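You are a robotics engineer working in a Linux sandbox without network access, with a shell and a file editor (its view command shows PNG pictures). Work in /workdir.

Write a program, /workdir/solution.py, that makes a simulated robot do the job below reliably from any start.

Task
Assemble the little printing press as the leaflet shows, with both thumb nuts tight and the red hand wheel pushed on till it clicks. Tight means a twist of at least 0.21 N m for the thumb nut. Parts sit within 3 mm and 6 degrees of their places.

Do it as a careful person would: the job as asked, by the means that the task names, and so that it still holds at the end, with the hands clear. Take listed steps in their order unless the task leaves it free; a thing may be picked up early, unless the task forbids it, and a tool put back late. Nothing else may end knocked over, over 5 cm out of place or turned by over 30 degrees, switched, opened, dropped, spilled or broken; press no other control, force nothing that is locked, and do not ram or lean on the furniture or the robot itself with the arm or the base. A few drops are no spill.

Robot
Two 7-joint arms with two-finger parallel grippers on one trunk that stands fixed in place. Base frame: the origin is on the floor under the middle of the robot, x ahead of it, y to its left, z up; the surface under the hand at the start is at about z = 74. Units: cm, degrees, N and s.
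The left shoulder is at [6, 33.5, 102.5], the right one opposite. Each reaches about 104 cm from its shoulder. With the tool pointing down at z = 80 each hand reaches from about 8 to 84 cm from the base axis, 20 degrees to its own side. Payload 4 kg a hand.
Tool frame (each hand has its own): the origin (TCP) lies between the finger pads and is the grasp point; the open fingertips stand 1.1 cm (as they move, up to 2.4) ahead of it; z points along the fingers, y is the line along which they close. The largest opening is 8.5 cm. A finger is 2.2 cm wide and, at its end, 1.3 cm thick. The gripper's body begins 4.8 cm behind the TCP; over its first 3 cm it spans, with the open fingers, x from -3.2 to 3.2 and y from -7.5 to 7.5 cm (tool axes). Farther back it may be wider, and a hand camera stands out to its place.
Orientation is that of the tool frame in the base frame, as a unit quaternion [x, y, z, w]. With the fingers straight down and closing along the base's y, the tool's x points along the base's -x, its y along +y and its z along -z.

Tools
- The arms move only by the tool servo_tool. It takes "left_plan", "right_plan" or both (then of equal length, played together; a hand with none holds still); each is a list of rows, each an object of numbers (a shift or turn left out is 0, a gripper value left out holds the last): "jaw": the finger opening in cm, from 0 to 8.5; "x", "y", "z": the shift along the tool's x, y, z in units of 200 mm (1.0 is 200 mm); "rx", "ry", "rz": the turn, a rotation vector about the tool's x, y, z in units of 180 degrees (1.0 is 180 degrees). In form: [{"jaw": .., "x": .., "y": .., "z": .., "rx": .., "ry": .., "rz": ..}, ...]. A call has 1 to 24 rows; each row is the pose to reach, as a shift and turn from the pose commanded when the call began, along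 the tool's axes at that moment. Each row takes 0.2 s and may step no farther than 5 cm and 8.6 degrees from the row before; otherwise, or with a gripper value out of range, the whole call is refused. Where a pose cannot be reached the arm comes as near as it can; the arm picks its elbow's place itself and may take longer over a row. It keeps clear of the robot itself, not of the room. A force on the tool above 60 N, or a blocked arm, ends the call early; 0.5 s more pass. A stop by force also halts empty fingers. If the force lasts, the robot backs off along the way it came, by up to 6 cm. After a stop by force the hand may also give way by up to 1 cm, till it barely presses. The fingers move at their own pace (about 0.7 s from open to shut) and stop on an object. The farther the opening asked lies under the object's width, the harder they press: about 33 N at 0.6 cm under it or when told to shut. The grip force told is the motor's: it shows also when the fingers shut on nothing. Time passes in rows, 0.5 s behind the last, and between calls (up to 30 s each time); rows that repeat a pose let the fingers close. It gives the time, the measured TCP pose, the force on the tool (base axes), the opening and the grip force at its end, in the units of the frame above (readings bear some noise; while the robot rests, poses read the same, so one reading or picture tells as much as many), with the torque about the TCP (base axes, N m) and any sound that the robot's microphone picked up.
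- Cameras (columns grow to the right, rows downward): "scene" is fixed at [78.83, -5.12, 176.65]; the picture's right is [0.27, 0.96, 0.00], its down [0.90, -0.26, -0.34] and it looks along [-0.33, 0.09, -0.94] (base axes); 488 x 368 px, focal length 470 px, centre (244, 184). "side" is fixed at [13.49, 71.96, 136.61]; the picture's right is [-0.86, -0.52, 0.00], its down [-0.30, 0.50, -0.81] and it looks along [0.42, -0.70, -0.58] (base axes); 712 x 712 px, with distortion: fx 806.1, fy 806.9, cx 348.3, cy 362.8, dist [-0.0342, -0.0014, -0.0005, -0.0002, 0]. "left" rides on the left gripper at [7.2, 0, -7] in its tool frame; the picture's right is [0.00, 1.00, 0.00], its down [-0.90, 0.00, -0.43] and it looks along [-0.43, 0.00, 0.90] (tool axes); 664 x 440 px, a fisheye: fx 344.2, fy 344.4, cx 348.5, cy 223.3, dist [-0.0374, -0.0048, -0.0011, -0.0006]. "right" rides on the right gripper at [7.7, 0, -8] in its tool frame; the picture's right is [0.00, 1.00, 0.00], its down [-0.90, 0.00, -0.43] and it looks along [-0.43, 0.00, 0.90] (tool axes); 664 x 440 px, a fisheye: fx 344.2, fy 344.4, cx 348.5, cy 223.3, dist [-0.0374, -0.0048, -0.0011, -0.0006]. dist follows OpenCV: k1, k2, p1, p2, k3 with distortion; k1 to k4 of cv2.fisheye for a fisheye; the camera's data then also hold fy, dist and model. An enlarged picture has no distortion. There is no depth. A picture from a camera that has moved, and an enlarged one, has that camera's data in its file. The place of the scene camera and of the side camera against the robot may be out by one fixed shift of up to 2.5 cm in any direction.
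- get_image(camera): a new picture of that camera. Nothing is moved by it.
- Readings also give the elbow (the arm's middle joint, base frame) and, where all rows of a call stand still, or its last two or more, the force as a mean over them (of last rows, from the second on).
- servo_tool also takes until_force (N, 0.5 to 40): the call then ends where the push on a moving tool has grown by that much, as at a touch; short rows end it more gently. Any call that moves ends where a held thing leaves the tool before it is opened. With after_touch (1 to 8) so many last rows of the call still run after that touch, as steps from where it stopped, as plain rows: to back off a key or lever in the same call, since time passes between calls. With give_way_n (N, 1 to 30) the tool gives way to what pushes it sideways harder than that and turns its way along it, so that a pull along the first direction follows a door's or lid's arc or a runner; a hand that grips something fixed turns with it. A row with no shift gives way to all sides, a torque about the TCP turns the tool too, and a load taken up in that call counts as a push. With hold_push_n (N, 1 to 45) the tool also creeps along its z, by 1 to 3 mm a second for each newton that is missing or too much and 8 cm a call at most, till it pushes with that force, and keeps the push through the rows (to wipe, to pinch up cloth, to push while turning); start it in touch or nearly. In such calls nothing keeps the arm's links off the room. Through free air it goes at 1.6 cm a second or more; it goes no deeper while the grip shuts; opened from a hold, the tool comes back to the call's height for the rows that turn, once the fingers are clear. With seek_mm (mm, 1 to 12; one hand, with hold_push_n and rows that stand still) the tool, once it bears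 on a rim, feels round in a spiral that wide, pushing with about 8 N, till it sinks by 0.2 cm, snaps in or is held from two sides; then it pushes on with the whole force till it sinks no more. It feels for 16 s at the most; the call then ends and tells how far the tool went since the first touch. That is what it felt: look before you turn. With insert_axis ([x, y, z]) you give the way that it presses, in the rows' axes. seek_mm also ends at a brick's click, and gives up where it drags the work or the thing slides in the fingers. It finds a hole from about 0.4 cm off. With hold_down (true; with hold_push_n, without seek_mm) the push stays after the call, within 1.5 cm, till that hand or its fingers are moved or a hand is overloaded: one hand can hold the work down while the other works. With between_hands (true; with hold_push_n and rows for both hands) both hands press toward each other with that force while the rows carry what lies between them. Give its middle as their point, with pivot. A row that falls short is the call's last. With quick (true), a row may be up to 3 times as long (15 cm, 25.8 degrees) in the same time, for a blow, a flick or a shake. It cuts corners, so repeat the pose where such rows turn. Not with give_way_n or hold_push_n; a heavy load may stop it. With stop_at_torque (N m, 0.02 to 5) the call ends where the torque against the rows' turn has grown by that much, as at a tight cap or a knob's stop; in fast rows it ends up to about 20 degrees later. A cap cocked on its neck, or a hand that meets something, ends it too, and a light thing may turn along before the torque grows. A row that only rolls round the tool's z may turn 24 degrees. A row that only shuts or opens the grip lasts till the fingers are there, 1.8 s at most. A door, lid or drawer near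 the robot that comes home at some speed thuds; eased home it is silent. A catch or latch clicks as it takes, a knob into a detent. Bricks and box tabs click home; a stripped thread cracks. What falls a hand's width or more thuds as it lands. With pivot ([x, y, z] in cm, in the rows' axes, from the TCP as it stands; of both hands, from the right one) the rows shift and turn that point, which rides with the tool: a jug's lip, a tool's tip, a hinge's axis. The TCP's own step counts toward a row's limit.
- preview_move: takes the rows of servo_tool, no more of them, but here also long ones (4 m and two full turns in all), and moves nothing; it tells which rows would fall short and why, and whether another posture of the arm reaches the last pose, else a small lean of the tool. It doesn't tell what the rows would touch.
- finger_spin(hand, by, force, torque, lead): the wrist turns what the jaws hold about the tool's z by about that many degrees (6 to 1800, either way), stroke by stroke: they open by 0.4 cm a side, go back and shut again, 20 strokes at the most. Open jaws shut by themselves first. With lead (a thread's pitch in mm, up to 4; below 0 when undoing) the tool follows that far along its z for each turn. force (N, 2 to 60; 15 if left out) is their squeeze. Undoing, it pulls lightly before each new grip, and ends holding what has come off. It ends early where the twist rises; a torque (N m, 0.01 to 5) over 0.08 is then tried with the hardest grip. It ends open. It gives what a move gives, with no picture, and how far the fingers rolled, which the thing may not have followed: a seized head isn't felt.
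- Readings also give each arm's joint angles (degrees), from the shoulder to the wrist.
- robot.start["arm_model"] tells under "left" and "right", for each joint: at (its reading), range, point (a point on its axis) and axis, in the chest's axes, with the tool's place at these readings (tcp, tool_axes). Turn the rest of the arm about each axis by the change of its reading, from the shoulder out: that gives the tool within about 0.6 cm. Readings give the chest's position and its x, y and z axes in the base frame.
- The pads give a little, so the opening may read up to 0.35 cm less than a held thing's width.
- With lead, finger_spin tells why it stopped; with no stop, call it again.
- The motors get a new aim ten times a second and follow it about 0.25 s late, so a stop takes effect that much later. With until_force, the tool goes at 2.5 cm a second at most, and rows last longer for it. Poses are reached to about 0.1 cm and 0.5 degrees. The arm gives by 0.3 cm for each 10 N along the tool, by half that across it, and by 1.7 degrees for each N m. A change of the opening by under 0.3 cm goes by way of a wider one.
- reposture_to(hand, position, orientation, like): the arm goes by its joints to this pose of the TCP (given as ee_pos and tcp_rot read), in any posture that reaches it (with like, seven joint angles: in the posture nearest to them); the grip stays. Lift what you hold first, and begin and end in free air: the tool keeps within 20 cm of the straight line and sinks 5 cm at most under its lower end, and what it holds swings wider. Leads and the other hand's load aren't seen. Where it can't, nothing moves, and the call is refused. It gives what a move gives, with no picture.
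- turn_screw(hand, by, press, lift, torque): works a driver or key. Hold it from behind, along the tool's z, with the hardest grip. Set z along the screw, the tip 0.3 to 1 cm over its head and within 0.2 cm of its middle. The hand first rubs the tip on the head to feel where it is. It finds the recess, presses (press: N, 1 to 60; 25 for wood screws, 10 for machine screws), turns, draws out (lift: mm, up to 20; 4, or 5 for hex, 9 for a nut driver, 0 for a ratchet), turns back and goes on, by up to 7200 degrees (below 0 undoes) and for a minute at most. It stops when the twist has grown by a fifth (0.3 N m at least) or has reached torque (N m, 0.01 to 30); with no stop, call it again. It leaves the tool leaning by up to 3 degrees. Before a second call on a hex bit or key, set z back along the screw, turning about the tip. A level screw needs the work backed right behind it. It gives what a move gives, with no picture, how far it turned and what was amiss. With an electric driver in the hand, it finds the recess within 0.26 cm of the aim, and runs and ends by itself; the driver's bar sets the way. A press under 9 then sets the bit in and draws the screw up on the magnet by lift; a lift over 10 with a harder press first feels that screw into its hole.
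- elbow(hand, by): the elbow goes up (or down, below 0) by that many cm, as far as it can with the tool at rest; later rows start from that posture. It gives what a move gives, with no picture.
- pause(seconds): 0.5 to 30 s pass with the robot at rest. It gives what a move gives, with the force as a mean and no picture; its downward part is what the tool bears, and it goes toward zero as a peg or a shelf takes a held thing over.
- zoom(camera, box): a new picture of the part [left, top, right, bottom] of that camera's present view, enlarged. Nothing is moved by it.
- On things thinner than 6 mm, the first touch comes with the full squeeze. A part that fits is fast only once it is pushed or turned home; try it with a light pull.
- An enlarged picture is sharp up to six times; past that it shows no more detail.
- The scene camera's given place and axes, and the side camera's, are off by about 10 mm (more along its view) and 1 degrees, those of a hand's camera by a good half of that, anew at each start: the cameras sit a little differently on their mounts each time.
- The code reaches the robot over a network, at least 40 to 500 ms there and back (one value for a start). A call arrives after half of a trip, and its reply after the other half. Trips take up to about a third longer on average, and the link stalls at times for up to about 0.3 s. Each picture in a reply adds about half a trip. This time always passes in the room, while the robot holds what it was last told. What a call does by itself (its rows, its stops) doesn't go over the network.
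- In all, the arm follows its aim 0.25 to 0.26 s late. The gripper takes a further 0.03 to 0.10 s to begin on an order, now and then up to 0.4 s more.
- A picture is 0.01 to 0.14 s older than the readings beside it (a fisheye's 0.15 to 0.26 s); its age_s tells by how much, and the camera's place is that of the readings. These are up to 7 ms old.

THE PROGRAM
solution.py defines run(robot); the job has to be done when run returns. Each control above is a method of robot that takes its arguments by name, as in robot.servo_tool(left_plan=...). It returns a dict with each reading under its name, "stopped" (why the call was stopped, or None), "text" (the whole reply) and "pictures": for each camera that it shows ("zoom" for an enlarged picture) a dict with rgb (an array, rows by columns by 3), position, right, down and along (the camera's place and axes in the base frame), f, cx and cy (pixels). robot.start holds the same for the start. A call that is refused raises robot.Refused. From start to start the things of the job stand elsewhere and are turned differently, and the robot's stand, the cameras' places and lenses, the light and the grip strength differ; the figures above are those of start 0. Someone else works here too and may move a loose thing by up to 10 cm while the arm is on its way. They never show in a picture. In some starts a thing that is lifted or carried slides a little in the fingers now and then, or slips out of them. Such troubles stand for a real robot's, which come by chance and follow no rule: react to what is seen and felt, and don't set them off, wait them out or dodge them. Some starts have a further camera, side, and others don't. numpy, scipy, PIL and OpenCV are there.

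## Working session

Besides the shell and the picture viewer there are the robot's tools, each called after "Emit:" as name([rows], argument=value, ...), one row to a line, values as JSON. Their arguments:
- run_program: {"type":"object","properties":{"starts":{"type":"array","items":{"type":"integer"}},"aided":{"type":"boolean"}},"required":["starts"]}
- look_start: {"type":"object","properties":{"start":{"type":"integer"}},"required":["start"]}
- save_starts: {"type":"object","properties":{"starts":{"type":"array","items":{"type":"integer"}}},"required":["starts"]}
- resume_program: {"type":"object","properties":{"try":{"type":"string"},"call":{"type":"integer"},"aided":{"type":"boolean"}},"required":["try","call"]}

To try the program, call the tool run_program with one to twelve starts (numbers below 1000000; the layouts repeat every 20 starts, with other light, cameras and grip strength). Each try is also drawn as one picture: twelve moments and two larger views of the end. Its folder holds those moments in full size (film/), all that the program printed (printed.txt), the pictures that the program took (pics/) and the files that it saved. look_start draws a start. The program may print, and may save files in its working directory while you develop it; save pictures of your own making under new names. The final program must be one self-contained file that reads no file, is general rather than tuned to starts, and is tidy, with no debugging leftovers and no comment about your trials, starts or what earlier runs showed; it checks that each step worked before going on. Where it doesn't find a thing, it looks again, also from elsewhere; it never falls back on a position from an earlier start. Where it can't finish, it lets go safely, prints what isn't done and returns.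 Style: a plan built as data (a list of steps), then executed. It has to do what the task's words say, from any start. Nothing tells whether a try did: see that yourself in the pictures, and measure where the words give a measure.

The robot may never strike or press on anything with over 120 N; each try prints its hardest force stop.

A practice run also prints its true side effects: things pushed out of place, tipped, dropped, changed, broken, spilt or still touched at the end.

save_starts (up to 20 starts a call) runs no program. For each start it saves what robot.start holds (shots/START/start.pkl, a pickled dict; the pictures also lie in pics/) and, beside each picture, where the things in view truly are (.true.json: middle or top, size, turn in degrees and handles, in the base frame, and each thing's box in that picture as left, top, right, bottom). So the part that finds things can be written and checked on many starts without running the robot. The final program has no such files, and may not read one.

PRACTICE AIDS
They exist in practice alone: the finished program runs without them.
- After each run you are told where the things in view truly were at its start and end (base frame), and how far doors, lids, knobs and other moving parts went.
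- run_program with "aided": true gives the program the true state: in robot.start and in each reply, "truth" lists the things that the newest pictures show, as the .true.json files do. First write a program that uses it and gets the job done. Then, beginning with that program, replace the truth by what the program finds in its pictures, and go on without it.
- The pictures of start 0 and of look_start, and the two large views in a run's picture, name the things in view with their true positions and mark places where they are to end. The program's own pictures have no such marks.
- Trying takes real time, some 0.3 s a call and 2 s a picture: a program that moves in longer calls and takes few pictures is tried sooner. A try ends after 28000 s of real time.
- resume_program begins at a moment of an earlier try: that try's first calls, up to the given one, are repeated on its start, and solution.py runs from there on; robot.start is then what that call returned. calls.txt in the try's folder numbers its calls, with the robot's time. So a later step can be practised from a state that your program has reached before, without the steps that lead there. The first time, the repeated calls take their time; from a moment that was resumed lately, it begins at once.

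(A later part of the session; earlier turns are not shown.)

```bash
cd /workdir; sed -n 961,1480p solution.py
```

```text
        return [pose((*T[:2, 3], z), T[:3, :3]) for T, z in zip(poses, np.maximum(heights, lowest))]


class Arm:
    """One arm with its gripper and camera."""

    def __init__(self, robot, name, readings):
        self.robot, self.name, self.readings = robot, name, readings
        self.side, self.sounds = 1 if name == "left" else -1, []
        self.parked = self.steadied = None
        model = robot.start["arm_model"][name]
        chest = pose(robot.start["chest position"], np.transpose(robot.start["chest axes"]))
        self.zero, (self.low, self.high) = np.array(model["at"]), np.transpose(model["range"])
        self.pivots, self.axes = apply(chest, model["point"]), unit(np.array(model["axis"]) @ chest[:3, :3].T)
        self.home = chest @ pose(model["tcp"], Rotation.from_matrix(np.transpose(model["tool_axes"])).as_matrix())
        self.lens = robot.start["pictures"][name]
        self.stated_mount = self.mount = inv(self.pose) @ camera_pose(self.lens)

    def reading(self, key):
        return np.array(self.readings[f"{self.name}_{key}"], float)

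    @property
    def pose(self):
        return pose(self.reading("ee_pos"), Rotation.from_quat(self.reading("tcp_rot")).as_matrix())

    @property
    def joints(self):
        return self.reading("joint angles")

    @property
    def gap(self):
        return float(self.reading("finger_gap"))

    def forward(self, joints):
        """The tool's pose and the Jacobian at these joint angles."""
        T, pivots, axes = np.eye(4), [], []
        for pivot, axis, change in zip(self.pivots, self.axes, np.radians(joints - self.zero)):
            pivots.append(apply(T, pivot))
            axes.append(T[:3, :3] @ axis)
            R = spin(axis * change)
            T = T @ pose(pivot - R @ pivot, R)
        T = T @ self.home
        return T, np.hstack([np.cross(axes, T[:3, 3] - np.array(pivots)) / 30, axes]).T

    def room(self, joints):
        """How far the nearest joint is from its stop."""
        return min((joints - self.low).min(), (self.high - joints).min())

    def follow(self, joints, poses):
        """The least room left to the joints along the poses, and their angles at the end."""
        room, excused = np.inf, min(self.room(joints), 0) - 8
        for goal in poses:
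            for _ in range(8):
                T, J = self.forward(joints)
                error = np.r_[(goal - T)[:3, 3] / 30, cv2.Rodrigues(goal[:3, :3] @ T[:3, :3].T)[0][:, 0]]
                if norm(error) < 4e-3:
                    break
                joints = joints + np.degrees(J.T @ np.linalg.solve(J @ J.T + 1e-4 * np.eye(6), error))
            else:
                return -np.inf, joints
            room = min(room, self.room(joints))
            if room < excused:
                break
        return room, joints

    def reaches(self, goal):
        """A quick test that the wrist is within reach of the shoulder and well ahead of the trunk."""
        wrist = apply(goal @ inv(self.home), self.pivots[5])
        upper, lower = norm(self.pivots[3] - self.pivots[1]), norm(self.pivots[5] - self.pivots[3])
        return 0.34 < norm(wrist - self.pivots[1]) / (upper + lower) < 0.99 and wrist[0] > self.pivots[1, 0] + 5

    def command(self, control, **arguments):
        """Calls one of the robot's controls and keeps what it read and heard."""
        reply = getattr(self.robot, control)(**arguments)
        self.readings.update(reply)
        if control != "pause":
            self.steadied = None
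        if reply.get("heard"):
            self.sounds.append(reply["heard"])
        return reply

    def servo(self, rows, **options):
        return self.command("servo_tool", **{f"{self.name}_plan": rows}, **options)

    def play(self, poses, jaw=None, **options):
        """Runs through the poses; returns the last reply. Short moves count from the tool's steadied
        pose, so that the scatter of one move is not carried into the next."""
        for batch in (poses[first:first + 22] for first in range(0, len(poses), 22)):
            origin = self.pose if self.steadied is None else self.steadied
            lead_in = route(origin, batch[0], 4.8, 8.4)[:-1]
            if len(lead_in) > 2:
                raise Setback(f"the {self.name} arm has fallen short of its way")
            rows = []
            for T in inv(origin) @ np.array(lead_in + batch):
                values = np.r_[T[:3, 3] / 20, rotvec(T) / np.pi].tolist()
                rows.append(dict(zip(("x", "y", "z", "rx", "ry", "rz"), values)))
                if jaw is not None:
                    rows[-1]["jaw"] = float(jaw)
            reply = self.servo(rows, **options)
            if reply["stopped"]:
                break
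            if apart(origin, batch[-1]) < 3 and apart(self.pose, batch[-1]) < 0.3 and angle(self.pose, batch[-1]) < 1.2:
                self.steadied = between(batch[-1], self.pose, 0.4)
        return reply

    def move(self, goal, step=2.0, **options):
        return self.play(route(self.pose, goal, step), **options)

    def settle(self, goal, tolerance=0.04):
        """Moves to a pose near by and takes out what error is left."""
        for _ in range(4):
            if apart(self.pose, goal) < tolerance and angle(self.pose, goal) < 0.3:
                break
            self.travel([route(self.pose, goal, 1.0)], exact=True, until_force=10)
        if apart(self.pose, goal) > 0.8:
            raise Setback(f"the {self.name} arm has fallen short of its goal")

    def roll(self, degrees, rows=2):
        """Turns the hand about its own axis; above zero is the way that tightens."""
        self.servo([{"rz": degrees * min(k, rows - 1) / (rows - 1) / 180} for k in range(1, rows + 1)])

    def set_jaw(self, opening):
        self.servo([{"jaw": float(np.clip(opening, 0, 8.5))}])

    def way(self, goal, terrain, body, floor, start=None, via=(), low=False):
        """Plans a way to the goal, with the body's points clear of the terrain and above the floor
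        on the way across; None if there is none."""
        T, joints = start or (self.pose, self.joints)
        needed = min(JOINT_ROOM, self.room(joints) - 8)
        for long_way in (False, True) if self.reaches(goal) else ():
            if self.room(self.follow(joints, route(T, goal, 12, 30, long_way))[1]) > JOINT_ROOM:
                across = terrain.flight([T, *route(T, goal, long_way=long_way, via=via)], body, floor, low)
                legs = [route(T, across[0], 2.5), across[1:], route(across[-1], goal, 2.5)]
                room, end = self.follow(joints, [at for leg in legs for at in leg[::-2][::-1]])
                if room > needed and self.room(end) > JOINT_ROOM:
                    return Way(self, legs, end)
        return None

    def travel(self, legs, jaw=None, exact=False, **options):
        """Runs through the legs, on which nothing should be touched."""
        for leg in legs:
            if exact or apart(self.pose, leg[-1]) > 0.3 or angle(self.pose, leg[-1]) > 1 or len(leg) > 2:
                reply = self.play(leg, jaw, **options)
                if reply["stopped"]:
                    raise Setback(f"the {self.name} arm was stopped: {reply['stopped']}")

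    def aimed(self, target, sight, distance, yaw, pitch):
        """The tool's pose from which the camera, pitched from straight down and turned by the yaw,
        has the target along the line of sight."""
        camera_lean = np.degrees(np.arccos(self.stated_mount[2, 2]))
        axes = (turn("z", yaw) @ turn("y", camera_lean - pitch) @ DOWN)[:3, :3]
        return pose(target - distance * unit(np.array(sight, float)) - axes @ self.mount[:3, 3], axes)

    def view_of(self, picture, bodies=()):
        """A picture of this arm's camera as a view in which the hand and the bodies hide things."""
        tool = pose(self.pose[:3, 3], (camera_pose(picture) @ inv(self.stated_mount))[:3, :3])
        hand = [(PALM, tool), *[(FINGER, tool @ T) for T in finger_poses(self.gap)]]
        return View(picture, self, tool, hand, bodies)

    def look(self, target=None, radius=0.0, bodies=(), settled=False):
        """The camera's whole picture or, with a target, an enlarged one of that radius round it."""
        if not settled:
            self.command("pause", seconds=0.5)
        if target is None:
            return self.view_of(self.robot.get_image(camera=self.name)["pictures"][self.name], bodies)
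        point = apply(inv(self.pose @ self.mount), target)
        size = np.array(self.lens["rgb"].shape[1::-1])
        half = int(np.clip(self.lens["f"] * np.arctan(radius / norm(point)), 30, size.min() // 2 - 1))
        middle = to_pixels(self.lens, point).clip(half, size - half).astype(int)
        reply = self.robot.zoom(camera=self.name, box=np.r_[middle - half, middle + half].tolist())
        return self.view_of(reply["pictures"]["zoom"], bodies)


# --------------------------------------------------------------------------------------- the bench

CLEAR_HEIGHT = 112
PARKING_JOINTS = [-25, 0, 0, 90, 0, 85, 25]
# For the left arm, mirrored for the right one: (yaw, pitch) of the camera, and sets of (x, y, yaw).
CALIBRATION_VIEWS = ((-90, 52), (-90, 2), (-180, 25), (-270, 25), (-60, 45), (-135, 10), (-120, 45))
OUTLOOKS = (((48, 41, -90), (48, 13, -90)),
            ((40, 30, -180), (56, 36, -270), (54, 4, -270), (36, 8, -90)))


@dataclass
class Find:
    """A part seen at a pose, with the enlarged and the whole pictures of it."""
    part: Part
    pose: np.ndarray
    views: list
    wholes: list


class Bench:
    """What is known about the work on the table, and the ways of looking at it."""

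    def __init__(self, robot):
        readings = dict(robot.start)
        self.arms = [Arm(robot, name, readings) for name in ("left", "right")]
        self.robot, self.scene_error = robot, STILL
        self.frame = self.board = self.leaflet = self.active = self.reference = None
        self.seated, self.survey, self.recent = [], [], []
        self.terrain = self.skyline = Terrain(101)

    @property
    def press(self):
        """The frame and the parts seated in it, as shapes with their poses."""
        return [(FRAME, self.frame)] + [(part.shape, self.frame @ T) for part, T in self.seated]

    def remap(self):
        """Maps what stands on the table; ways also keep clear of what may still lie in the cradles."""
        level = self.board[2, 3] - BOARD_THICKNESS
        bodies = [(BOARD, self.board), (CRADLES, self.board), (LEAFLET, self.leaflet)] + self.press
        self.terrain, self.skyline = Terrain(level, bodies), Terrain(level, bodies + [(CRADLED, self.board)])

    def way(self, arm, goal, start=None, laden=None, via=()):
        """A way for an empty hand, or for one with these points of hand and load. A load is carried
        low, so that it has not far to fall."""
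        if laden is None:
            return arm.way(goal, self.skyline, hand_points(*ALL_OPENINGS), BOARD_LEVEL + 7.5, start)
        return arm.way(goal, self.skyline, laden, BOARD_LEVEL + 3.3, start, via, low=True)

    def ways(self, goal):
        """Ways to a goal for an empty hand: for the arm at work from where it is, then for either
        arm from its parking place."""
        arms = sorted(self.arms, key=lambda arm: (arm is not self.active, -arm.side * goal[1, 3]))
        for arm, start in [(arm, None) for arm in arms if arm is self.active] + [(arm, arm.parked) for arm in arms]:
            way = self.way(arm, goal, start)
            if way:
                way.parks_first = start is not None
                yield way

    def go(self, way, opening):
        """Takes an empty hand along a way; the fingers move only where they are clear of everything."""
        arm, (up, across, down) = way.arm, way.legs
        if way.parks_first and arm is self.active:
            self.park(arm)
        self.use(arm)
        arm.travel([up])
        arm.travel([across], opening)
        if abs(arm.gap - opening) > 0.3:
            arm.set_jaw(opening)
        arm.travel([down])

    def way_round(self, arm, goal, laden):
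        """A way for a loaded hand that passes over the press, and by the table's edge, as little as it can."""
        def cost(via):
            stations = np.array([ends[0], *via, ends[1]])
            x, y, _ = polyline(stations, np.linspace(0, 1, 60)).T
            over = (abs(x) < 7) & (abs(y) < 11)
            return length(stations) * np.mean(1 + 8 * over + 6 * (over & (abs(y) < 4.5)) + 2 * (x < -9))

        direct = self.way(arm, goal, laden=laden)
        if not direct:
            return None
        ends = apply(inv(self.frame), [arm.pose[:3, 3], goal[:3, 3]]) * (1, 1, 0)
        posts = box((-8, 0, 9.5), (-13, 0, 13), [0])
        via = min((via for count in range(4) for via in permutations(posts, count)), key=cost)
        via = [apply(self.frame, post)[:2] for post in via]
        return self.way(arm, goal, laden=laden, via=via) or direct

    def park(self, arm):
        """Raises an arm and takes it to its own side, in a posture with room on every joint."""
        arm.travel([route(arm.pose, shift(z=max(0, CLEAR_HEIGHT - arm.pose[2, 3])) @ arm.pose)])
        place = np.array([34, 48 * arm.side, CLEAR_HEIGHT])
        for _ in range(4):
            try:
                arm.command("reposture_to", hand=arm.name, position=place.tolist(), orientation=[1, 0, 0, 0],
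                            like=PARKING_JOINTS)
                break
            except self.robot.Refused:
                upright = aligning(arm.pose[:3, 2], -UP)[:3, :3] @ arm.pose[:3, :3]
                arm.move(pose(0.7 * arm.pose[:3, 3] + 0.3 * (place + 8 * UP), upright), 4.0)
        else:
            raise Setback(f"the {arm.name} arm cannot be parked")
        arm.parked, self.active = (arm.pose, arm.joints), None

    def use(self, arm):
        """Gives the room over the table to one arm, or to none."""
        if self.active not in (arm, None):
            self.park(self.active)
        self.active = arm

    def visit(self, arm, goals):
        """Takes the open hand to the first of the goals that is free and within reach."""
        goals = list(goals)
        for start, goal in product((None, arm.parked) if arm is self.active else (None,), goals):
            free = self.terrain.clears(apply(goal, hand_points(*ALL_OPENINGS)), 1.5, 1.0)
            way = free and self.way(arm, goal, start)
            if way:
                way.parks_first = start is not None
                self.go(way, 8.5)
                return True
        return False

    def overview(self):
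        """The fixed camera's picture of the table, with both arms out of the way."""
        self.use(None)
        self.arms[0].command("pause", seconds=0.5)
        picture = self.robot.get_image(camera="scene")["pictures"]["scene"]
        return View(picture, None, self.scene_error @ camera_pose(picture))

    def look_round(self, outlooks):
        """Takes whole pictures of the table from above."""
        self.survey, self.recent = [], []
        for arm in sorted(self.arms, key=lambda arm: arm is not self.active):
            for x, y, yaw in outlooks:
                target = np.array([x, y * arm.side, BOARD_LEVEL])
                if self.visit(arm, (arm.aimed(target, -UP, height, (yaw + swing) * arm.side, 13)
                                    for swing in (0, 180, -30, 30) for height in (43, 47, 38))):
                    self.survey.append(arm.look())

    def prepare(self):
        """Finds the frame, the board and the leaflet, and calibrates the cameras."""
        for arm in self.arms:
            self.park(arm)
        for outlooks in OUTLOOKS:
            self.look_round(outlooks)
            self.board = self.frame = frame_among(self.survey, Grid((48, 0, BOARD_LEVEL + 0.7), (32, 50), 0.4))
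            if self.frame is not None:
                behind = Grid(apply(self.frame, (22, 0, -0.3)), (12, 40), 0.25)
                self.leaflet = leaflet_in(self.survey, behind, self.frame)
                if self.leaflet is not None:
                    break
        else:
            raise Setback("the press frame and its leaflet are not to be seen")
        self.remap()
        for arm in sorted(self.arms, key=lambda arm: arm is not self.active):
            self.calibrate(arm)
        self.board = fit(BOARD, self.frame, self.survey, (1.5, 1.0, 0.6, 0.3), (0, 0, 1e6, 1e9, 1e9, 0))
        self.remap()
        view = self.overview()
        seen = frame_among([view], Grid(self.board[:3, 3], (16, 20), 0.4))
        seen = self.board if seen is None else pose(seen[:3, 3], self.board[:3, :3])
        self.scene_error = self.board @ inv(fit(BOARD, seen, [view], (3, 2, 1.5, 1, 0.6), (0, 0, 0, 1e6, 1e6, 0)))

    def calibrate(self, arm):
        """Finds where the arm's camera really sits, from views of the frame from several sides."""
        views, seen = [], []
        for yaw, pitch in CALIBRATION_VIEWS:
            centre = apply(self.frame, (0, 0, 3))
            sight = apply(turn("z", yaw * arm.side) @ turn("y", -pitch), -UP)
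            if not self.visit(arm, (arm.aimed(centre, sight, distance, yaw * arm.side, pitch + 7)
                                    for distance in (29, 34))):
                continue
            view = arm.look(centre, 13.5 if views else 16)
            T, score = frame_in(view, self.frame)
            if score > 0.55:
                views.append(view)
                seen.append(T)
                self.frame = shift(*T[:2, 3], BOARD_LEVEL) @ turn("z", heading(T))
            if len(views) < 4:
                continue
            equations = np.vstack([np.c_[np.eye(3), -view.camera[:3, :3]] for view in views])
            solution = np.linalg.lstsq(equations, np.hstack([T[:3, 3] for T in seen]), rcond=None)[0]
            arm.mount = arm.stated_mount @ pose(solution[3:])
            T = fit(FRAME, pose(solution[:3], self.frame[:3, :3]), views,
                    (0.5, 0.4, 0.3, 0.2, 0.12, 0.08, 0.06), calibrate=True)
            if min(support(FRAME, T, [view]) for view in views) > 0.5:
                arm.board = np.median([board_colour(view, T) for view in views], axis=0)
                self.frame = shift(*T[:3, 3]) @ turn("z", heading(T))
                return self.remap()
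            arm.mount = arm.stated_mount
        raise Setback(f"the {arm.name} camera could not be calibrated")

    def viewpoints(self, arm, target, radius, taken):
        """Poses from which to look at a place, the least hidden by the press first, all well away
        from the views already taken."""
        rim, now, goals = target + lathe([(0, min(radius, 3.0))], sides=8), arm.pose, []
        for lean, bearing in product((18, 30), range(0, 360, 45)):
            sight = apply(turn("z", bearing) @ turn("y", lean), -UP)
            if any(sight @ unit(target - view.eye) > np.cos(np.radians(30)) for view in taken):
                continue
            hidden = sum(shape.hides(apply(inv(T), target - 25 * sight), apply(inv(T), rim)).sum()
                         for shape, T in self.press)
            for farther, swing in product((0, 6, 14), (0, 45, -45, 90, -90, 180)):
                yaw = heading(now @ DOWN) + swing
                ahead = np.degrees(np.arcsin(apply(turn("z", -yaw), sight)[0]))
                goal = arm.aimed(target, sight, 20 + radius * 0.7 + farther, yaw, np.clip(ahead + 8, 8, 35))
                cost = 3 * hidden + farther + abs(swing) / 20 + 0.1 * apart(goal, now) + 40 * (1 + sight[2])
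                goals.append((cost, goal))
        return [goal for _, goal in sorted(goals, key=lambda pair: pair[0])]

    def close_views(self, first, target, radius, margin=2.5, taken=()):
        """Enlarged pictures of a place from two new sides, by the first arm if it can; whole ones are kept too."""
        views, self.recent = [], []
        for _ in range(2):
            if not any(self.visit(arm, self.viewpoints(arm, target, radius, [*taken, *views]))
                       for arm in sorted(self.arms, key=lambda arm: arm is not first)):
                return []
            first = self.active
            views.append(first.look(target, radius + margin, self.press))
            self.recent.append(first.look(bodies=self.press + [(LEAFLET, self.leaflet)], settled=True))
        return views

    def examine(self, part, place, scope):
        """Looks closely at a place; gives the part if it lies within the scope of it. What is doubtful
        or off the middle is looked at again."""
        offset = place[1] - self.frame[1, 3] / 2
        arm = self.active if self.active and abs(offset) < 4 else self.arms[int(offset < 0)]
        views = []
        for again in range(3):
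            views = self.close_views(arm, place, part.shape.radius, scope + 0.7, views[:1])
            if not views:
                return None
            T, score = identify(part, views, place, self.levels(place, scope), scope, self.possible)
            if score < part.sure - 0.28 or any(other is part and apart(self.frame @ seat, T) < 1
                                               for other, seat in self.seated):
                return None
            moved = norm((T[:3, 3] - place)[:2])
            if (score > part.sure - 0.08 and moved < 2.2) or (again and moved < 0.3 and score > part.sure - 0.18):
                for view in self.recent:
                    view.blockers.append((part.shape, T))
                return Find(part, T, views, list(self.recent))
            place, scope = T[:3, 3], 1.8
        return None

    def possible(self, part, T, slack):
        """Whether a part could lie at a pose without sinking into the table, the board or the press."""
        corners, core = apply(T, part.shape.corners), apply(shift(z=part.sinks) @ T, 0.6 * part.shape.corners)
        on_board = BOARD.holds(apply(inv(self.board), corners) * (1, 1, 0) - (0, 0, BOARD_THICKNESS / 2), 0.2)
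        return (corners[:, 2] > self.board[2, 3] - BOARD_THICKNESS * ~on_board - slack - 0.1).all() and \
            not any(shape.holds(apply(inv(at), core), slack).any() for shape, at in self.press)

    def levels(self, place, scope):
        """The heights of the surfaces on which something near a place may rest."""
        heights = self.terrain.under(place + box(*[np.arange(-scope, scope + 0.1, 0.4)] * 2, [0]))
        heights = np.r_[heights, np.repeat(self.board[2, 3] + np.array([-BOARD_THICKNESS, 0, 0.6]), 3)]
        bins, counts = np.unique(np.rint(heights / 0.6), return_counts=True)
        return [np.median(heights[np.rint(heights / 0.6) == k]) for k in bins[counts > 2]]

    def leads(self, part, near, lost):
        """Places worth a look, each with its scope: where the part was last known unless it was lost
        there, where the table has changed since the step began, and where the part's colour shows."""
        grid = Grid(apply(self.board, (4, 0, 1.3)), (27, 58), 0.3)
        if near is not None:
            if not lost:
                yield near, 1.8
            spots = grid.points.reshape(-1, 3)
            spots = np.c_[spots[:, :2], self.terrain.under(spots) + 0.8]
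            yield from ((place, 3.0) for place in changes(self.reference, self.overview(), spots, near)[:5])
        tried = []
        for outlooks in (None, *OUTLOOKS):
            if outlooks:
                self.look_round(outlooks)
            for _ in range(3 if outlooks else 2):
                places = sightings(part, self.survey + self.recent, grid, self.board,
                                   self.press + [(LEAFLET, self.leaflet)])
                places = [place for place in places if all(norm(place - other) > 2 for other in tried)][:1]
                tried += places
                yield from ((place, 1.8) for place in places)

    def locate(self, part, near=None, lost=False):
        """Examines one lead after another until the part is found."""
        for place, scope in self.leads(part, near, lost):
            found = self.examine(part, place, scope)
            if found:
                return found
        raise DeadEnd(f"the {part.name} is not to be seen")

    def forget(self, part, T):
        """Blanks a part that has been taken away in the pictures at hand."""
        for view in self.survey + self.recent:
            view.blockers.append((part.shape, T))

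    def refit_frame(self, views, part, at):
        """Measures the loose frame anew in pictures that also show a part at some pose; tells whether
        it still stands about where it did."""
        views = [view.among([*self.press[1:], (part.shape, at)]) for view in views]
        T = fit(FRAME, self.frame, views, (0.4, 0.25, 0.12, 0.08, 0.06), (1, 1, 60, 1e6, 1e6, 50))
        score = support(FRAME, T, views)
        if score > 0.35:
            self.frame = T
        return score > 0.35

    def frame_near(self, views, scope):
        """How well the frame's best pose within the scope of where it stood is borne out, and that pose."""
        yaws = np.linspace(-4, 4, 31) * scope
        guesses = [((self.frame @ turn("z", yaw))[:3, :3], [self.frame[2, 3]]) for yaw in yaws]
        fits = []
        for T in [self.frame] + search(FRAME, views, apply(self.frame, (0, 0, 1)), guesses, scope)[:4]:
            views = [view.among([(part.shape, T @ seat) for part, seat in self.seated]) for view in views]
            T = fit(FRAME, T, views, (0.6, 0.4, 0.25, 0.12, 0.08), (0, 0, 1e4, 1e7, 1e7, 0))
            fits.append((support(FRAME, T, views, 0.08 + 0.005 * scope), T))
        return max(fits, key=lambda pair: pair[0])

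    def find_frame(self, arm):
        """Looks for the frame closely where it stood; failing that, widely and then closely again."""
        for scope in (1.5, 12.0, 1.5):
            views = self.close_views(arm, apply(self.frame, (0, 0, 3)), 9 + scope)
            score, T = self.frame_near(views, scope) if views else (0, self.frame)
            if score > 0.35:
                self.frame = T
                self.remap()
                if scope < 2:
                    return
        raise Setback("the press frame is not to be seen")

# ----------------------------------------------------------------------------------------- the job

SPARE_OPENING, NARROW_OPENING, LET_GO_OPENING = 1.4, 0.6, 1.0
IN_PLACE, IN_LINE = 0.25, 4.5
THREAD_PITCH_MM, TIGHTENING_TWIST, TIGHT_ENOUGH = 1.25, 0.3, 0.27
# Guesses at how a part has slid in the fingers, (aside, out, pitch, roll), and at how it has missed its seat.
SLIDES = sorted(product((0, -0.4, 0.4), (0, 0.3, 0.6, 1.0), (0, -7, 7), (0, -8, 8)),
                key=lambda slide: norm(np.divide(slide, (0.3, 0.5, 6, 6))))[:40]
SLIDES += [*product((-0.8, 0.8, -1.3, 1.3), [0], [0], [0]), *product([0], (0, 0.4), (-14, 14, -22, 22), [0])]
MISSEATINGS = [(0, STILL), (0.5, STILL),
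               *[(0.25, turn(axis, lean)) for axis, lean in product("xy", (-6, 6))],
               *[(0.3, shift(0.4 * x, 0.4 * y) @ turn("y", -9 * x) @ turn("x", 9 * y))
                 for x, y in ((1, 0), (-1, 0), (0, 1), (0, -1))],
               *[(0, shift(y=side * y)) for y, side in product(np.arange(0.5, 3.1, 0.5), (-1, 1))]]


@dataclass
class Step:
    """One line of the leaflet, or a last look at one."""
    words: str
    part: Part
    seat: np.ndarray            # the part's place, in the axes of what carries it
    entry: float                # how far before that place it first meets the press
```

```bash
cd /workdir; sed -n 1481,1991p solution.py
```

```text
    action: str = "set_in"      # how it is put there, unless it is there already ...
    finish: str = "confirm"     # ... and what is done once it has been let go
    enough: float = IN_PLACE    # how near to its place it must be for that
    nicety: float = None        # for a part that can be straightened, how far off it may lie before it is
    carrier: "Step" = None      # the step that seats what carries it, if that is not the frame
    way_in: tuple = (0, 0, -1)


@dataclass
class Grasp:
    """A pose of the tool at which to take a part."""
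    cost: float
    tool: np.ndarray
    opening: float
    grip: Grip
    final: bool                 # whether the part can be seated with it


@dataclass
class Hold:
    """A part in the fingers, with its pose in the tool's axes."""
    part: Part
    arm: Arm
    width: float
    inside: np.ndarray
    chances: int                # how many more times seating it may be tried with this hold
    frame_checked: bool = False
    trusted: bool = True        # whether the part is known to lie about as measured

    @property
    def pose(self):
        return self.arm.pose @ self.inside

    @property
    def lost(self):
        return self.arm.gap < 0.5

    def distrust(self):
        """Gives the hold up for seating, as the part may have turned any way between the fingers."""
        self.width, self.chances, self.trusted = self.arm.gap, 0, False

    def slid(self, aside=0.0, out=0.0, pitch=0.0, roll=0.0):
        """The part's pose in the tool's axes if it has slid and turned between the fingertips."""
        tips = shift(z=fingertip(self.width))
        return shift(aside, 0, out) @ tips @ turn("y", pitch) @ turn("x", roll) @ inv(tips) @ self.inside

    @property
    def points(self):
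        """Points of the hand and of the part in it, however that may sag or have turned."""
        load = np.r_[self.part.shape.points, self.part.shape.corners]
        turns = product((-8, 8), [0]) if self.trusted else product((-20, 20), (-70, 0, 70))
        return np.vstack([hand_points(self.width), *(apply(self.slid(0, 0, *angles), load) for angles in turns)])


class Assembler(Bench):
    """Fetches the parts and fits them."""

    def __init__(self, robot):
        super().__init__(robot)
        self.setbacks = Setback, robot.Refused, np.linalg.LinAlgError
        self.hold = self.last_seen = None
        self.tried, self.lost, self.doubtful = [], False, False

    def seat(self, step):
        """The place of a step's part in the base frame."""
        carriers = [T for part, T in self.seated if step.carrier and part is step.carrier.part]
        return self.frame @ (carriers[0] if carriers else STILL) @ step.seat

    def way_in(self, step):
        return self.frame[:3, :3] @ step.way_in

    def before(self, step, distance):
        """The shift that goes back by this distance along the step's way in."""
        return pose(-distance * self.way_in(step))

    def remaining(self, step, T):
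        """How far a part at this pose has still to go; infinite unless it lies on its way in."""
        offset = (self.seat(step) - T)[:3, 3]
        left = max(0.0, offset @ self.way_in(step))
        astray = norm(offset - left * self.way_in(step))
        return left if astray < IN_PLACE and step.part.skew(T, self.seat(step)) < IN_LINE else np.inf

    def fits(self, tool, width, spare, above=0.1, beside=0.1):
        """Whether the hand has room at a pose, shut on a part and opened from it."""
        return all(self.terrain.clears(apply(tool, hand_points(min(8.5, opening))), above, beside)
                   for opening in (width, width + spare))

    def seatings(self, step, inside, width, leeway=0.0):
        """The part's twin places that the hand can serve with the part held like this, the hand most
        upright first."""
        def lean(seat):
            return tilt(-(seat @ inv(inside))[:3, 2])

        for seat in sorted(self.seat(step) @ np.array(step.part.equals), key=lean):
            tool = shift(z=leeway) @ seat @ inv(inside)
            if lean(seat) < MOST_LEAN and self.fits(tool, width, LET_GO_OPENING, 0.05, 0.05):
                yield seat

    def grasps(self, step, found, grip, asides, clutter):
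        """The ways of taking a part with a grip. Those cost least that can seat it, then those that right it."""
        part = found.part
        for hand, cost in grip.hands(part.shape.corners, asides):
            tool = found.pose @ hand
            lean = tilt(-tool[:3, 2])
            spares = [spare for spare in (SPARE_OPENING, NARROW_OPENING)
                      if lean < MOST_LEAN and self.fits(tool, grip.width, spare, 0.05, 0.05)]
            if not spares:
                continue
            seat = next(self.seatings(step, inv(hand), grip.width), None) if grip in part.grips else None
            if seat is None:
                cost += 25 + part.rests(found.pose, hand, grip.width)[0][0] / 2
            else:
                cost += tilt(-(seat @ hand)[:3, 2]) / 6
            cost += lean / 12 + sum(20 for other in self.tried if apart(tool, other) < 1.2 and
                                    abs(tool[:3, 1] @ other[:3, 1]) > 0.9)
            for spare in spares:
                opening = min(8.5, grip.width + spare)
                yield Grasp(cost + 6 * (spare < SPARE_OPENING) + clutter.cost(apply(tool, sparse_hand_points(opening))),
                            tool, opening, grip, seat is not None)

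    def approaches(self, step, found):
        """The grasps that an arm can reach, and carry on to the seat if they are meant to, with their
        ways. The choice is widened while nothing good turns up."""
        part, clutter = found.part, Clutter(found.wholes, self.board)
        every_grip = [*part.grips, *part.rough_grips(found.pose)]
        for grips, asides, limit in ((part.grips, [0], 25), (every_grip, [0], 100),
                                     (every_grip, [0, -0.6, 0.6, -1.1, 1.1], np.inf)):
            grasps = [grasp for grip in grips for grasp in self.grasps(step, found, grip, asides, clutter)
                      if grasp.cost < limit]
            for grasp in sorted(grasps, key=lambda grasp: grasp.cost)[:200]:
                start, inside, width = grasp.tool @ shift(z=-4), inv(grasp.tool) @ found.pose, grasp.grip.width
                if not self.terrain.clears(apply(start, hand_points(grasp.opening)), 0.1, 0.1):
                    continue
                laden = np.r_[hand_points(width), apply(inside, part.shape.corners)]
                hovers = [self.before(step, step.entry + 1) @ seat @ inv(inside)
                          for seat in self.seatings(step, inside, width)]
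                for way in self.ways(start):
                    onward = (self.way(way.arm, hover, (start, way.joints), laden) for hover in hovers)
                    if way.arm.room(way.arm.follow(way.joints, [grasp.tool])[1]) > JOINT_ROOM / 2 and \
                            (not grasp.final or any(onward)):
                        yield way, grasp

    def take(self, found, way, grasp):
        """Looks at a part once more from just before the grasp, and shuts the fingers on it."""
        part, arm, grip, start = found.part, way.arm, grasp.grip, grasp.tool @ shift(z=-4)
        self.tried.append(grasp.tool)
        self.go(way, grasp.opening)
        arm.settle(start, 0.12)
        view = arm.look(found.pose[:3, 3], part.shape.radius + 1, self.press)
        T = part.unrolled(fit(part.shape, found.pose, found.views + [view], (0.15, 0.08, 0.06), NO_TILTING), found.pose)
        if support(part.shape, T, [view], 0.08) < 0.35:
            self.lost = True
            self.forget(part, found.pose)
            self.recent.append(arm.look(settled=True))
            raise Setback(f"the {part.name} has moved")
        tool = T @ inv(found.pose) @ grasp.tool
        try:
            arm.travel([route(arm.pose, tool @ shift(z=-1.2), 0.5)], until_force=5)
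            arm.travel([route(arm.pose, tool, 0.25)], until_force=5)
            arm.set_jaw(0)
            if not grip.holds_at(arm.gap):
                raise Setback(f"the fingers did not close on the {part.name}")
        except Setback:
            arm.set_jaw(grasp.opening)
            arm.move(start)
            raise
        inside = inv(arm.pose) @ T
        inside = shift(y=-apply(inside, grip.centre)[1]) @ inside
        self.hold = Hold(part, arm, grip.width if grasp.final else arm.gap, inside, 2 if grasp.final else 0)

    def pick(self, step, found):
        """Takes a part up and measures it in the fingers."""
        part = found.part
        way, grasp = next(self.approaches(step, found), (None, None))
        if not way:
            raise Setback(f"the {part.name} cannot be grasped where it lies")
        self.take(found, way, grasp)
        away = self.before(step, 3) if self.remaining(step, found.pose) < step.entry else shift(z=3)
        if way.arm.move(away @ way.arm.pose, 0.5, until_force=12)["stopped"] and not self.hold.lost:
            self.let_go()
            raise Setback(f"the {part.name} does not come away")
        if grasp.final:
            self.tried.pop()
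        self.forget(part, found.pose)
        self.measure_hold()

    def measure_hold(self):
        """Measures where the part lies in the fingers, in which it may have slid."""
        hold = self.hold
        part, arm = hold.part, hold.arm
        view = arm.look(hold.pose[:3, 3], part.shape.radius + 1.2)
        if hold.lost:
            raise Setback(f"the {part.name} has slipped out of the fingers")
        guesses = [view.tool @ hold.slid(*slide) for slide in SLIDES]
        T, score = best_fit(part.shape, guesses, [view], (0.3, 0.3, 1, 3, 1, 3), 0.25, view.tool[:3, :3])
        inside = part.unrolled(inv(view.tool) @ T, hold.inside)
        if score < 0.4:
            hold.distrust()
            raise Setback(f"the {part.name} cannot be made out in the fingers")
        hold.inside = inside

    def bring(self, step):
        """Carries the held part to just before its place; gives the tool's pose for having it seated."""
        hold = self.hold
        arm = hold.arm
        self.use(arm)
        for seat in sorted(self.seatings(step, hold.inside, hold.width, 0.15),
                           key=lambda seat: angle(seat, hold.pose) + 10 * tilt(-(seat @ inv(hold.inside))[:3, 2])):
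            hover = self.before(step, step.entry + 1) @ seat @ inv(hold.inside)
            way = self.way_round(arm, hover, hold.points)
            if way:
                break
        else:
            hold.chances = 0
            raise Setback(f"the {hold.part.name} cannot be seated as it is held")
        twin = inv(self.seat(step)) @ seat
        arm.travel(way.legs[:2])
        arm.travel([route(arm.pose, hover, 0.5)], until_force=8)
        self.measure_hold()
        view = arm.look(hold.pose[:3, 3], max(7.0, hold.part.shape.radius + 1.2), settled=True)
        if not self.refit_frame([view], hold.part, hold.pose) and not hold.frame_checked:
            hold.chances, hold.frame_checked = hold.chances + 1, True
            self.find_frame(next(other for other in self.arms if other is not arm))
            raise Setback("the press frame had to be looked for")
        return self.seat(step) @ twin @ inv(hold.inside)

    def feed(self, step, tool, enough):
        """Moves the held part in under a force guard, feeling for the way where it catches, until it
        is no farther than enough from its place; gives the tool's pose on the way in at that depth."""
        def left():
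            return (tool - arm.pose)[:3, 3] @ way_in

        def advance(distance, pace, force):
            return not arm.move(self.before(step, distance) @ tool, pace, until_force=force)["stopped"]

        arm, way_in = self.hold.arm, self.way_in(step)
        arm.settle(self.before(step, step.entry + 0.7) @ tool, 0.1)
        arm.settle(self.before(step, step.entry + 0.25) @ tool)
        for force, feel_round in ((4, False), (8, False), (10, True), (8, False), (10, True)):
            if feel_round:
                arm.servo([{}] * 3, hold_push_n=force, seek_mm=3, insert_axis=(way_in @ arm.pose[:3, :3]).tolist())
                tool = pose(arm.pose[:3, 3] + left() * way_in, tool[:3, :3])
            elif left() < 1.2 or advance(0.7, 0.16, force):
                advance(-0.4, 0.08, force)
            if left() < enough:
                return self.before(step, left()) @ tool
        arm.move(self.before(step, step.entry + 1) @ tool, 0.5)
        raise Setback(f"the {step.part.name} caught on its way in")

    def let_go(self, rise=3.0):
        """Opens the fingers and draws them back; gives the pose in which the part was left."""
        hold, self.hold = self.hold, None
        left_at = hold.pose
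        self.last_seen = left_at[:3, 3]
        hold.arm.set_jaw(hold.width + LET_GO_OPENING)
        hold.arm.travel([route(hold.arm.pose, hold.arm.pose @ shift(z=-rise), 1.0)])
        return left_at

    def set_in(self, step):
        """Lowers the held part into its place and lets it go there."""
        tool = self.feed(step, self.bring(step), step.enough - 0.03)
        self.hold.arm.settle(self.before(step, 0.05) @ tool, 0.06)
        return self.let_go()

    def push_on(self, step):
        """Pushes the wheel on to its journal until it clicks."""
        arm, tool = self.hold.arm, self.bring(step)
        arm.sounds.clear()
        self.feed(step, tool, 0.6)
        for force in (6, 10, 14):
            if not arm.sounds:
                arm.move(self.before(step, -0.3) @ tool, 0.08, until_force=force)
        if not arm.sounds:
            arm.move(self.before(step, step.entry + 1) @ tool, 0.3)
            raise Setback("the hand wheel did not click")
        return self.let_go(4.5)

    def inspect(self, step, T):
        """Measures from two sides a part that was left at about this pose; gives it if it is in or near its place."""
        part, seat = step.part, self.seat(step)
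        views = self.close_views(self.active, seat[:3, 3], part.shape.radius, max(1.5, 7 - part.shape.radius))
        if not views:
            return None
        guess = pose(seat[:3, 3], T[:3, :3]) if part.axle == "z" else part.nearest(seat, T)
        guesses = [self.before(step, short) @ guess @ error for short, error in MISSEATINGS]
        T, score = best_fit(part.shape, guesses, views, (1, 1, 5, 4, 4, 1), 0.04)
        self.refit_frame(views, part, T)
        return Find(part, part.unrolled(T, guess), views, list(self.recent)) if score > 0.35 else None

    def straighten(self, step, found):
        """Shifts a part that lies just beside its place into it, hardly lifting it."""
        way, grasp = next((pair for pair in self.approaches(step, found) if pair[1].final), (None, None))
        if not way:
            return
        self.take(found, way, grasp)
        self.tried.pop()
        arm, tool = way.arm, self.seat(step) @ inv(self.hold.inside)
        try:
            for goal in (self.before(step, 0.25) @ arm.pose, self.before(step, 0.3) @ tool, tool):
                arm.move(goal, 0.1, until_force=6)
            if apart(arm.pose, tool) < 0.2:
                arm.settle(self.before(step, 0.05) @ tool)
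        finally:
            self.let_go()

    def confirm(self, step, T):
        """Checks by eye that a part left at about this pose sits in its place, and takes it into the press."""
        found = self.inspect(step, T)
        for _ in range(2 if step.nicety else 0):
            if found and max(apart(found.pose, self.seat(step)), self.remaining(step, found.pose)) > step.nicety:
                self.straighten(step, found)
                found = self.inspect(step, T)
        if not found or self.remaining(step, found.pose) > IN_PLACE:
            self.doubtful = True
            raise Setback(f"the {step.part.name} does not sit in its place")
        seat = step.part.nearest(self.seat(step), found.pose)
        seat[:2, 3] = found.pose[:2, 3]
        self.seated.append((step.part, inv(self.frame) @ seat))
        self.remap()

    def review(self, step):
        """Measures a seated part anew, and straightens it if it has strayed."""
        known, self.seated = self.seated, [(part, T) for part, T in self.seated if part is not step.part]
        try:
            self.remap()
            self.confirm(step, self.seat(step))
        except self.setbacks:
            self.seated = known
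            self.remap()
            raise

    def tighten(self, step, T):
        """Runs a nut that stands on its stud down until it is tight."""
        arm, width = self.active, step.part.grips[0].width
        centre = np.r_[self.seat(step)[:2, 3], T[2, 3] - 0.2 + fingertip(width)]
        grasps = sorted((pose(centre) @ turn("z", heading(T) + yaw) @ DOWN for yaw in range(0, 360, 30)),
                        key=lambda grasp: angle(grasp, arm.pose))
        options = [(way, grasp) for grasp in grasps for way in self.ways(shift(z=2.5) @ grasp)]
        if not options:
            raise Setback("the thumb nut is out of reach")
        way, grasp = min(options, key=lambda option: option[0].parks_first)
        arm = way.arm
        self.go(way, width + SPARE_OPENING)
        try:
            arm.travel([route(arm.pose, grasp, 0.4)], until_force=5)
            arm.settle(grasp, 0.07)
            for _ in range(6):
                reply = arm.command("finger_spin", hand=arm.name, by=1080, lead=THREAD_PITCH_MM,
                                    torque=TIGHTENING_TWIST)
                if reply["stopped"] and self.holds_fast(arm, width):
                    break
            else:
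                raise Setback("the thumb nut does not come tight")
        finally:
            arm.set_jaw(width + SPARE_OPENING)
            arm.move(shift(z=3) @ arm.pose)
        self.confirm(step, arm.pose @ DOWN)

    def holds_fast(self, arm, width):
        """Twists the nut between the open fingers in small steps; tells whether it withstands the twist."""
        arm.roll(-36, rows=5)
        arm.set_jaw(0)
        if abs(arm.gap - width) > 0.35:
            raise Setback("the thumb nut is not on its stud")
        twists, borne = [0.0, 0.0], 0.0
        while len(twists) < 22 and borne < TIGHT_ENOUGH:
            arm.roll(2)
            twists.append(arm.reading("torque")[2])
            borne = np.mean(sorted(twists)[-2:])
        arm.set_jaw(width + SPARE_OPENING)
        print(f"The thumb nut bears a twist of {borne:.2f} N m.")
        return borne >= TIGHT_ENOUGH

    def awkwardness(self, part, T, clutter):
        """A cost for how hard it will be to take a part that lies on its side from the side of its top."""
        top = part.top(T)
        if not 30 < tilt(top) < 150:
            return 0.0
        tool = pose(T[:3, 3]) @ turn("z", np.degrees(np.arctan2(top[1], top[0]))) @ turn("y", 45) @ DOWN @ shift(z=-3.5)
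        tool = tool @ turn("z", 180 * (tool[2, 0] < 0))
        free = self.fits(tool, 4.0, SPARE_OPENING) and any(arm.reaches(tool) for arm in self.arms)
        return 40 * (not free) + 15 * abs(top[0]) + clutter.cost(apply(tool, sparse_hand_points(5.4)))

    def lay_poses(self):
        """Poses of the tool that lay the held part on a free spot of the board, the best first: as nearly
        upright as the hand allows, and away from where taking it has been tried."""
        hold = self.hold
        part, clutter = hold.part, Clutter(self.recent + self.survey, self.board)
        ring = np.vstack([lathe([(0.3, r)], sides=int(6 * r) + 1) for r in np.arange(part.shape.radius + 3.5)])
        spots = [(300 * clutter.at(spot + ring).mean() + 0.2 * norm(spot - hold.pose[:3, 3])
                  + 15 * sum(norm(spot - tool[:3, 3]) < 6 for tool in self.tried), spot)
                 for spot in apply(self.board, box(np.arange(-6, 15, 2), np.arange(-32, 33, 2), [0]))
                 if self.terrain.clears(spot + ring)]
        fingers = sparse_hand_points(min(8.5, hold.width + LET_GO_OPENING))
        for _, up in part.rests(hold.pose, inv(hold.inside), hold.width):
            rest, options = shift(z=-(part.shape.corners @ up).min()) @ aligning(up, UP), []
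            for (cost, spot), swing in product(sorted(spots, key=lambda pair: pair[0])[:60], range(-135, 181, 45)):
                T = pose(spot) @ turn("z", heading(hold.pose @ inv(rest)) + swing) @ rest
                tool = T @ inv(hold.inside)
                if hold.arm.reaches(tool) and self.fits(shift(z=0.5) @ tool, hold.width, LET_GO_OPENING):
                    cost += abs(swing) / 45 + clutter.cost(apply(tool, fingers)) + self.awkwardness(part, T, clutter)
                    options.append((cost, tool))
            yield from (tool for _, tool in sorted(options, key=lambda pair: pair[0]))

    def lay_down(self):
        """Lowers the held part till it touches the board or, with no free spot in reach, what is below it."""
        hold = self.hold
        arm = hold.arm
        self.use(arm)
        for tool in self.lay_poses():
            way = self.way_round(arm, shift(z=2) @ tool, hold.points)
            if way:
                arm.travel(way.legs[:2])
                break
        else:
            tool = shift(z=-self.terrain.clearance(apply(hold.pose, hold.part.shape.corners))) @ arm.pose
        if not arm.move(shift(z=2) @ tool, 0.5, until_force=8)["stopped"]:
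            arm.move(shift(z=-0.5) @ tool, 0.12, until_force=4)
        self.let_go()

    def attempt(self, step):
        """Takes a step on from wherever it stands."""
        finish = getattr(self, step.finish)
        if self.reference is None:
            self.reference = self.overview()
        if self.hold and self.hold.lost:
            self.last_seen, self.hold, self.lost = self.hold.pose[:3, 3], None, True
        elif self.hold and self.hold.arm.gap < self.hold.width - 0.6:
            self.hold.distrust()
        if self.doubtful and not self.hold:
            self.find_frame(self.active)
            if step.carrier:
                self.review(step.carrier)
            self.doubtful = False
        if not step.action:
            return self.review(step)
        if not self.hold:
            found = self.locate(step.part, self.last_seen, self.lost)
            self.last_seen, self.lost = found.pose[:3, 3], False
            if self.remaining(step, found.pose) < step.enough:
                return finish(step, found.pose)
            self.pick(step, found)
        if not self.hold.chances:
            self.lay_down()
            raise Setback(f"the {step.part.name} was laid down to be taken anew")
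        self.hold.chances -= 1
        try:
            left_at = getattr(self, step.action)(step)
        except Setback:
            self.doubtful = True
            raise
        return finish(step, left_at)

    def persist(self, words, action, tries=3):
        """Does something, trying again after each setback once things have come to rest."""
        for _ in range(tries):
            try:
                return action()
            except self.setbacks as setback:
                print(f"Trying again to {words}: {setback}.")
                self.arms[0].command("pause", seconds=1)
        raise DeadEnd(f"{tries} tries to {words} have failed")

    def carry_out(self, step):
        """Does one step of the plan, to the point where it has been checked."""
        self.last_seen, self.tried, self.reference = None, [], None
        self.persist(step.words, lambda: self.attempt(step), tries=24)

    def stand_clear(self):
        """Puts down what is still held and takes the hands away."""
        if self.hold and not self.hold.lost:
            self.lay_down()
        self.use(None)


# ---------------------------------------------------------------------------------------- the plan

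BED_STEP = Step("lay the bed on the steel roller", PRESS_BED, shift(z=4.7), 0.4, nicety=0.11)
FERN_STEP = Step("set the fern block in the bed", FERN_BLOCK, shift(0, POCKET_Y, 0.8), 0.45, enough=0.13,
                 carrier=BED_STEP)
PLAN = [
    Step("lay the steel roller in the lower slots", STEEL_ROLLER, shift(z=2.7), 8.0),
    BED_STEP,
    FERN_STEP,
    Step("lay the rubber roller in the upper slots", RUBBER_ROLLER, shift(z=7.6), 3.0),
    Step("slide the far bearing in", BRASS_BEARING, shift(4.21, 0, 9.0), 1.65),
    Step("slide the near bearing in", BRASS_BEARING, shift(-4.21, 0, 9.0), 1.65),
    Step("set the top plate on the studs", TOP_PLATE, shift(z=10.35), 2.5),
    Step("screw the far thumb nut tight", THUMB_NUT, shift(4.2, 2, 11.7), 1.5, finish="tighten", enough=1.15),
    Step("screw the near thumb nut tight", THUMB_NUT, shift(-4.2, -2, 11.7), 1.5, finish="tighten", enough=1.15),
    Step("push the hand wheel on", HAND_WHEEL, shift(-7.1, 0, 7.6), 1.9, "push_on", way_in=(1, 0, 0)),
    replace(BED_STEP, words="see that the bed has stayed in its place", action=None, nicety=0.18),
    replace(FERN_STEP, words="see that the fern block has stayed in the bed", action=None, nicety=0.23),
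]


def run(robot):
    """Works through the plan; whatever goes wrong, ends with the hands empty and says what is not done."""
    assembler, left = Assembler(robot), list(PLAN)
    try:
        assembler.persist("find the press", assembler.prepare)
        while left:
            assembler.carry_out(left[0])
            left.pop(0)
    except Exception as trouble:
        print(f"Giving up: {trouble}.")
    try:
        assembler.persist("take the hands away", assembler.stand_clear)
    except DeadEnd as trouble:
        print(f"Giving up: {trouble}.")
    print("Not done: " + "; ".join(step.words for step in left) + "." if left else "The press is assembled.")
```

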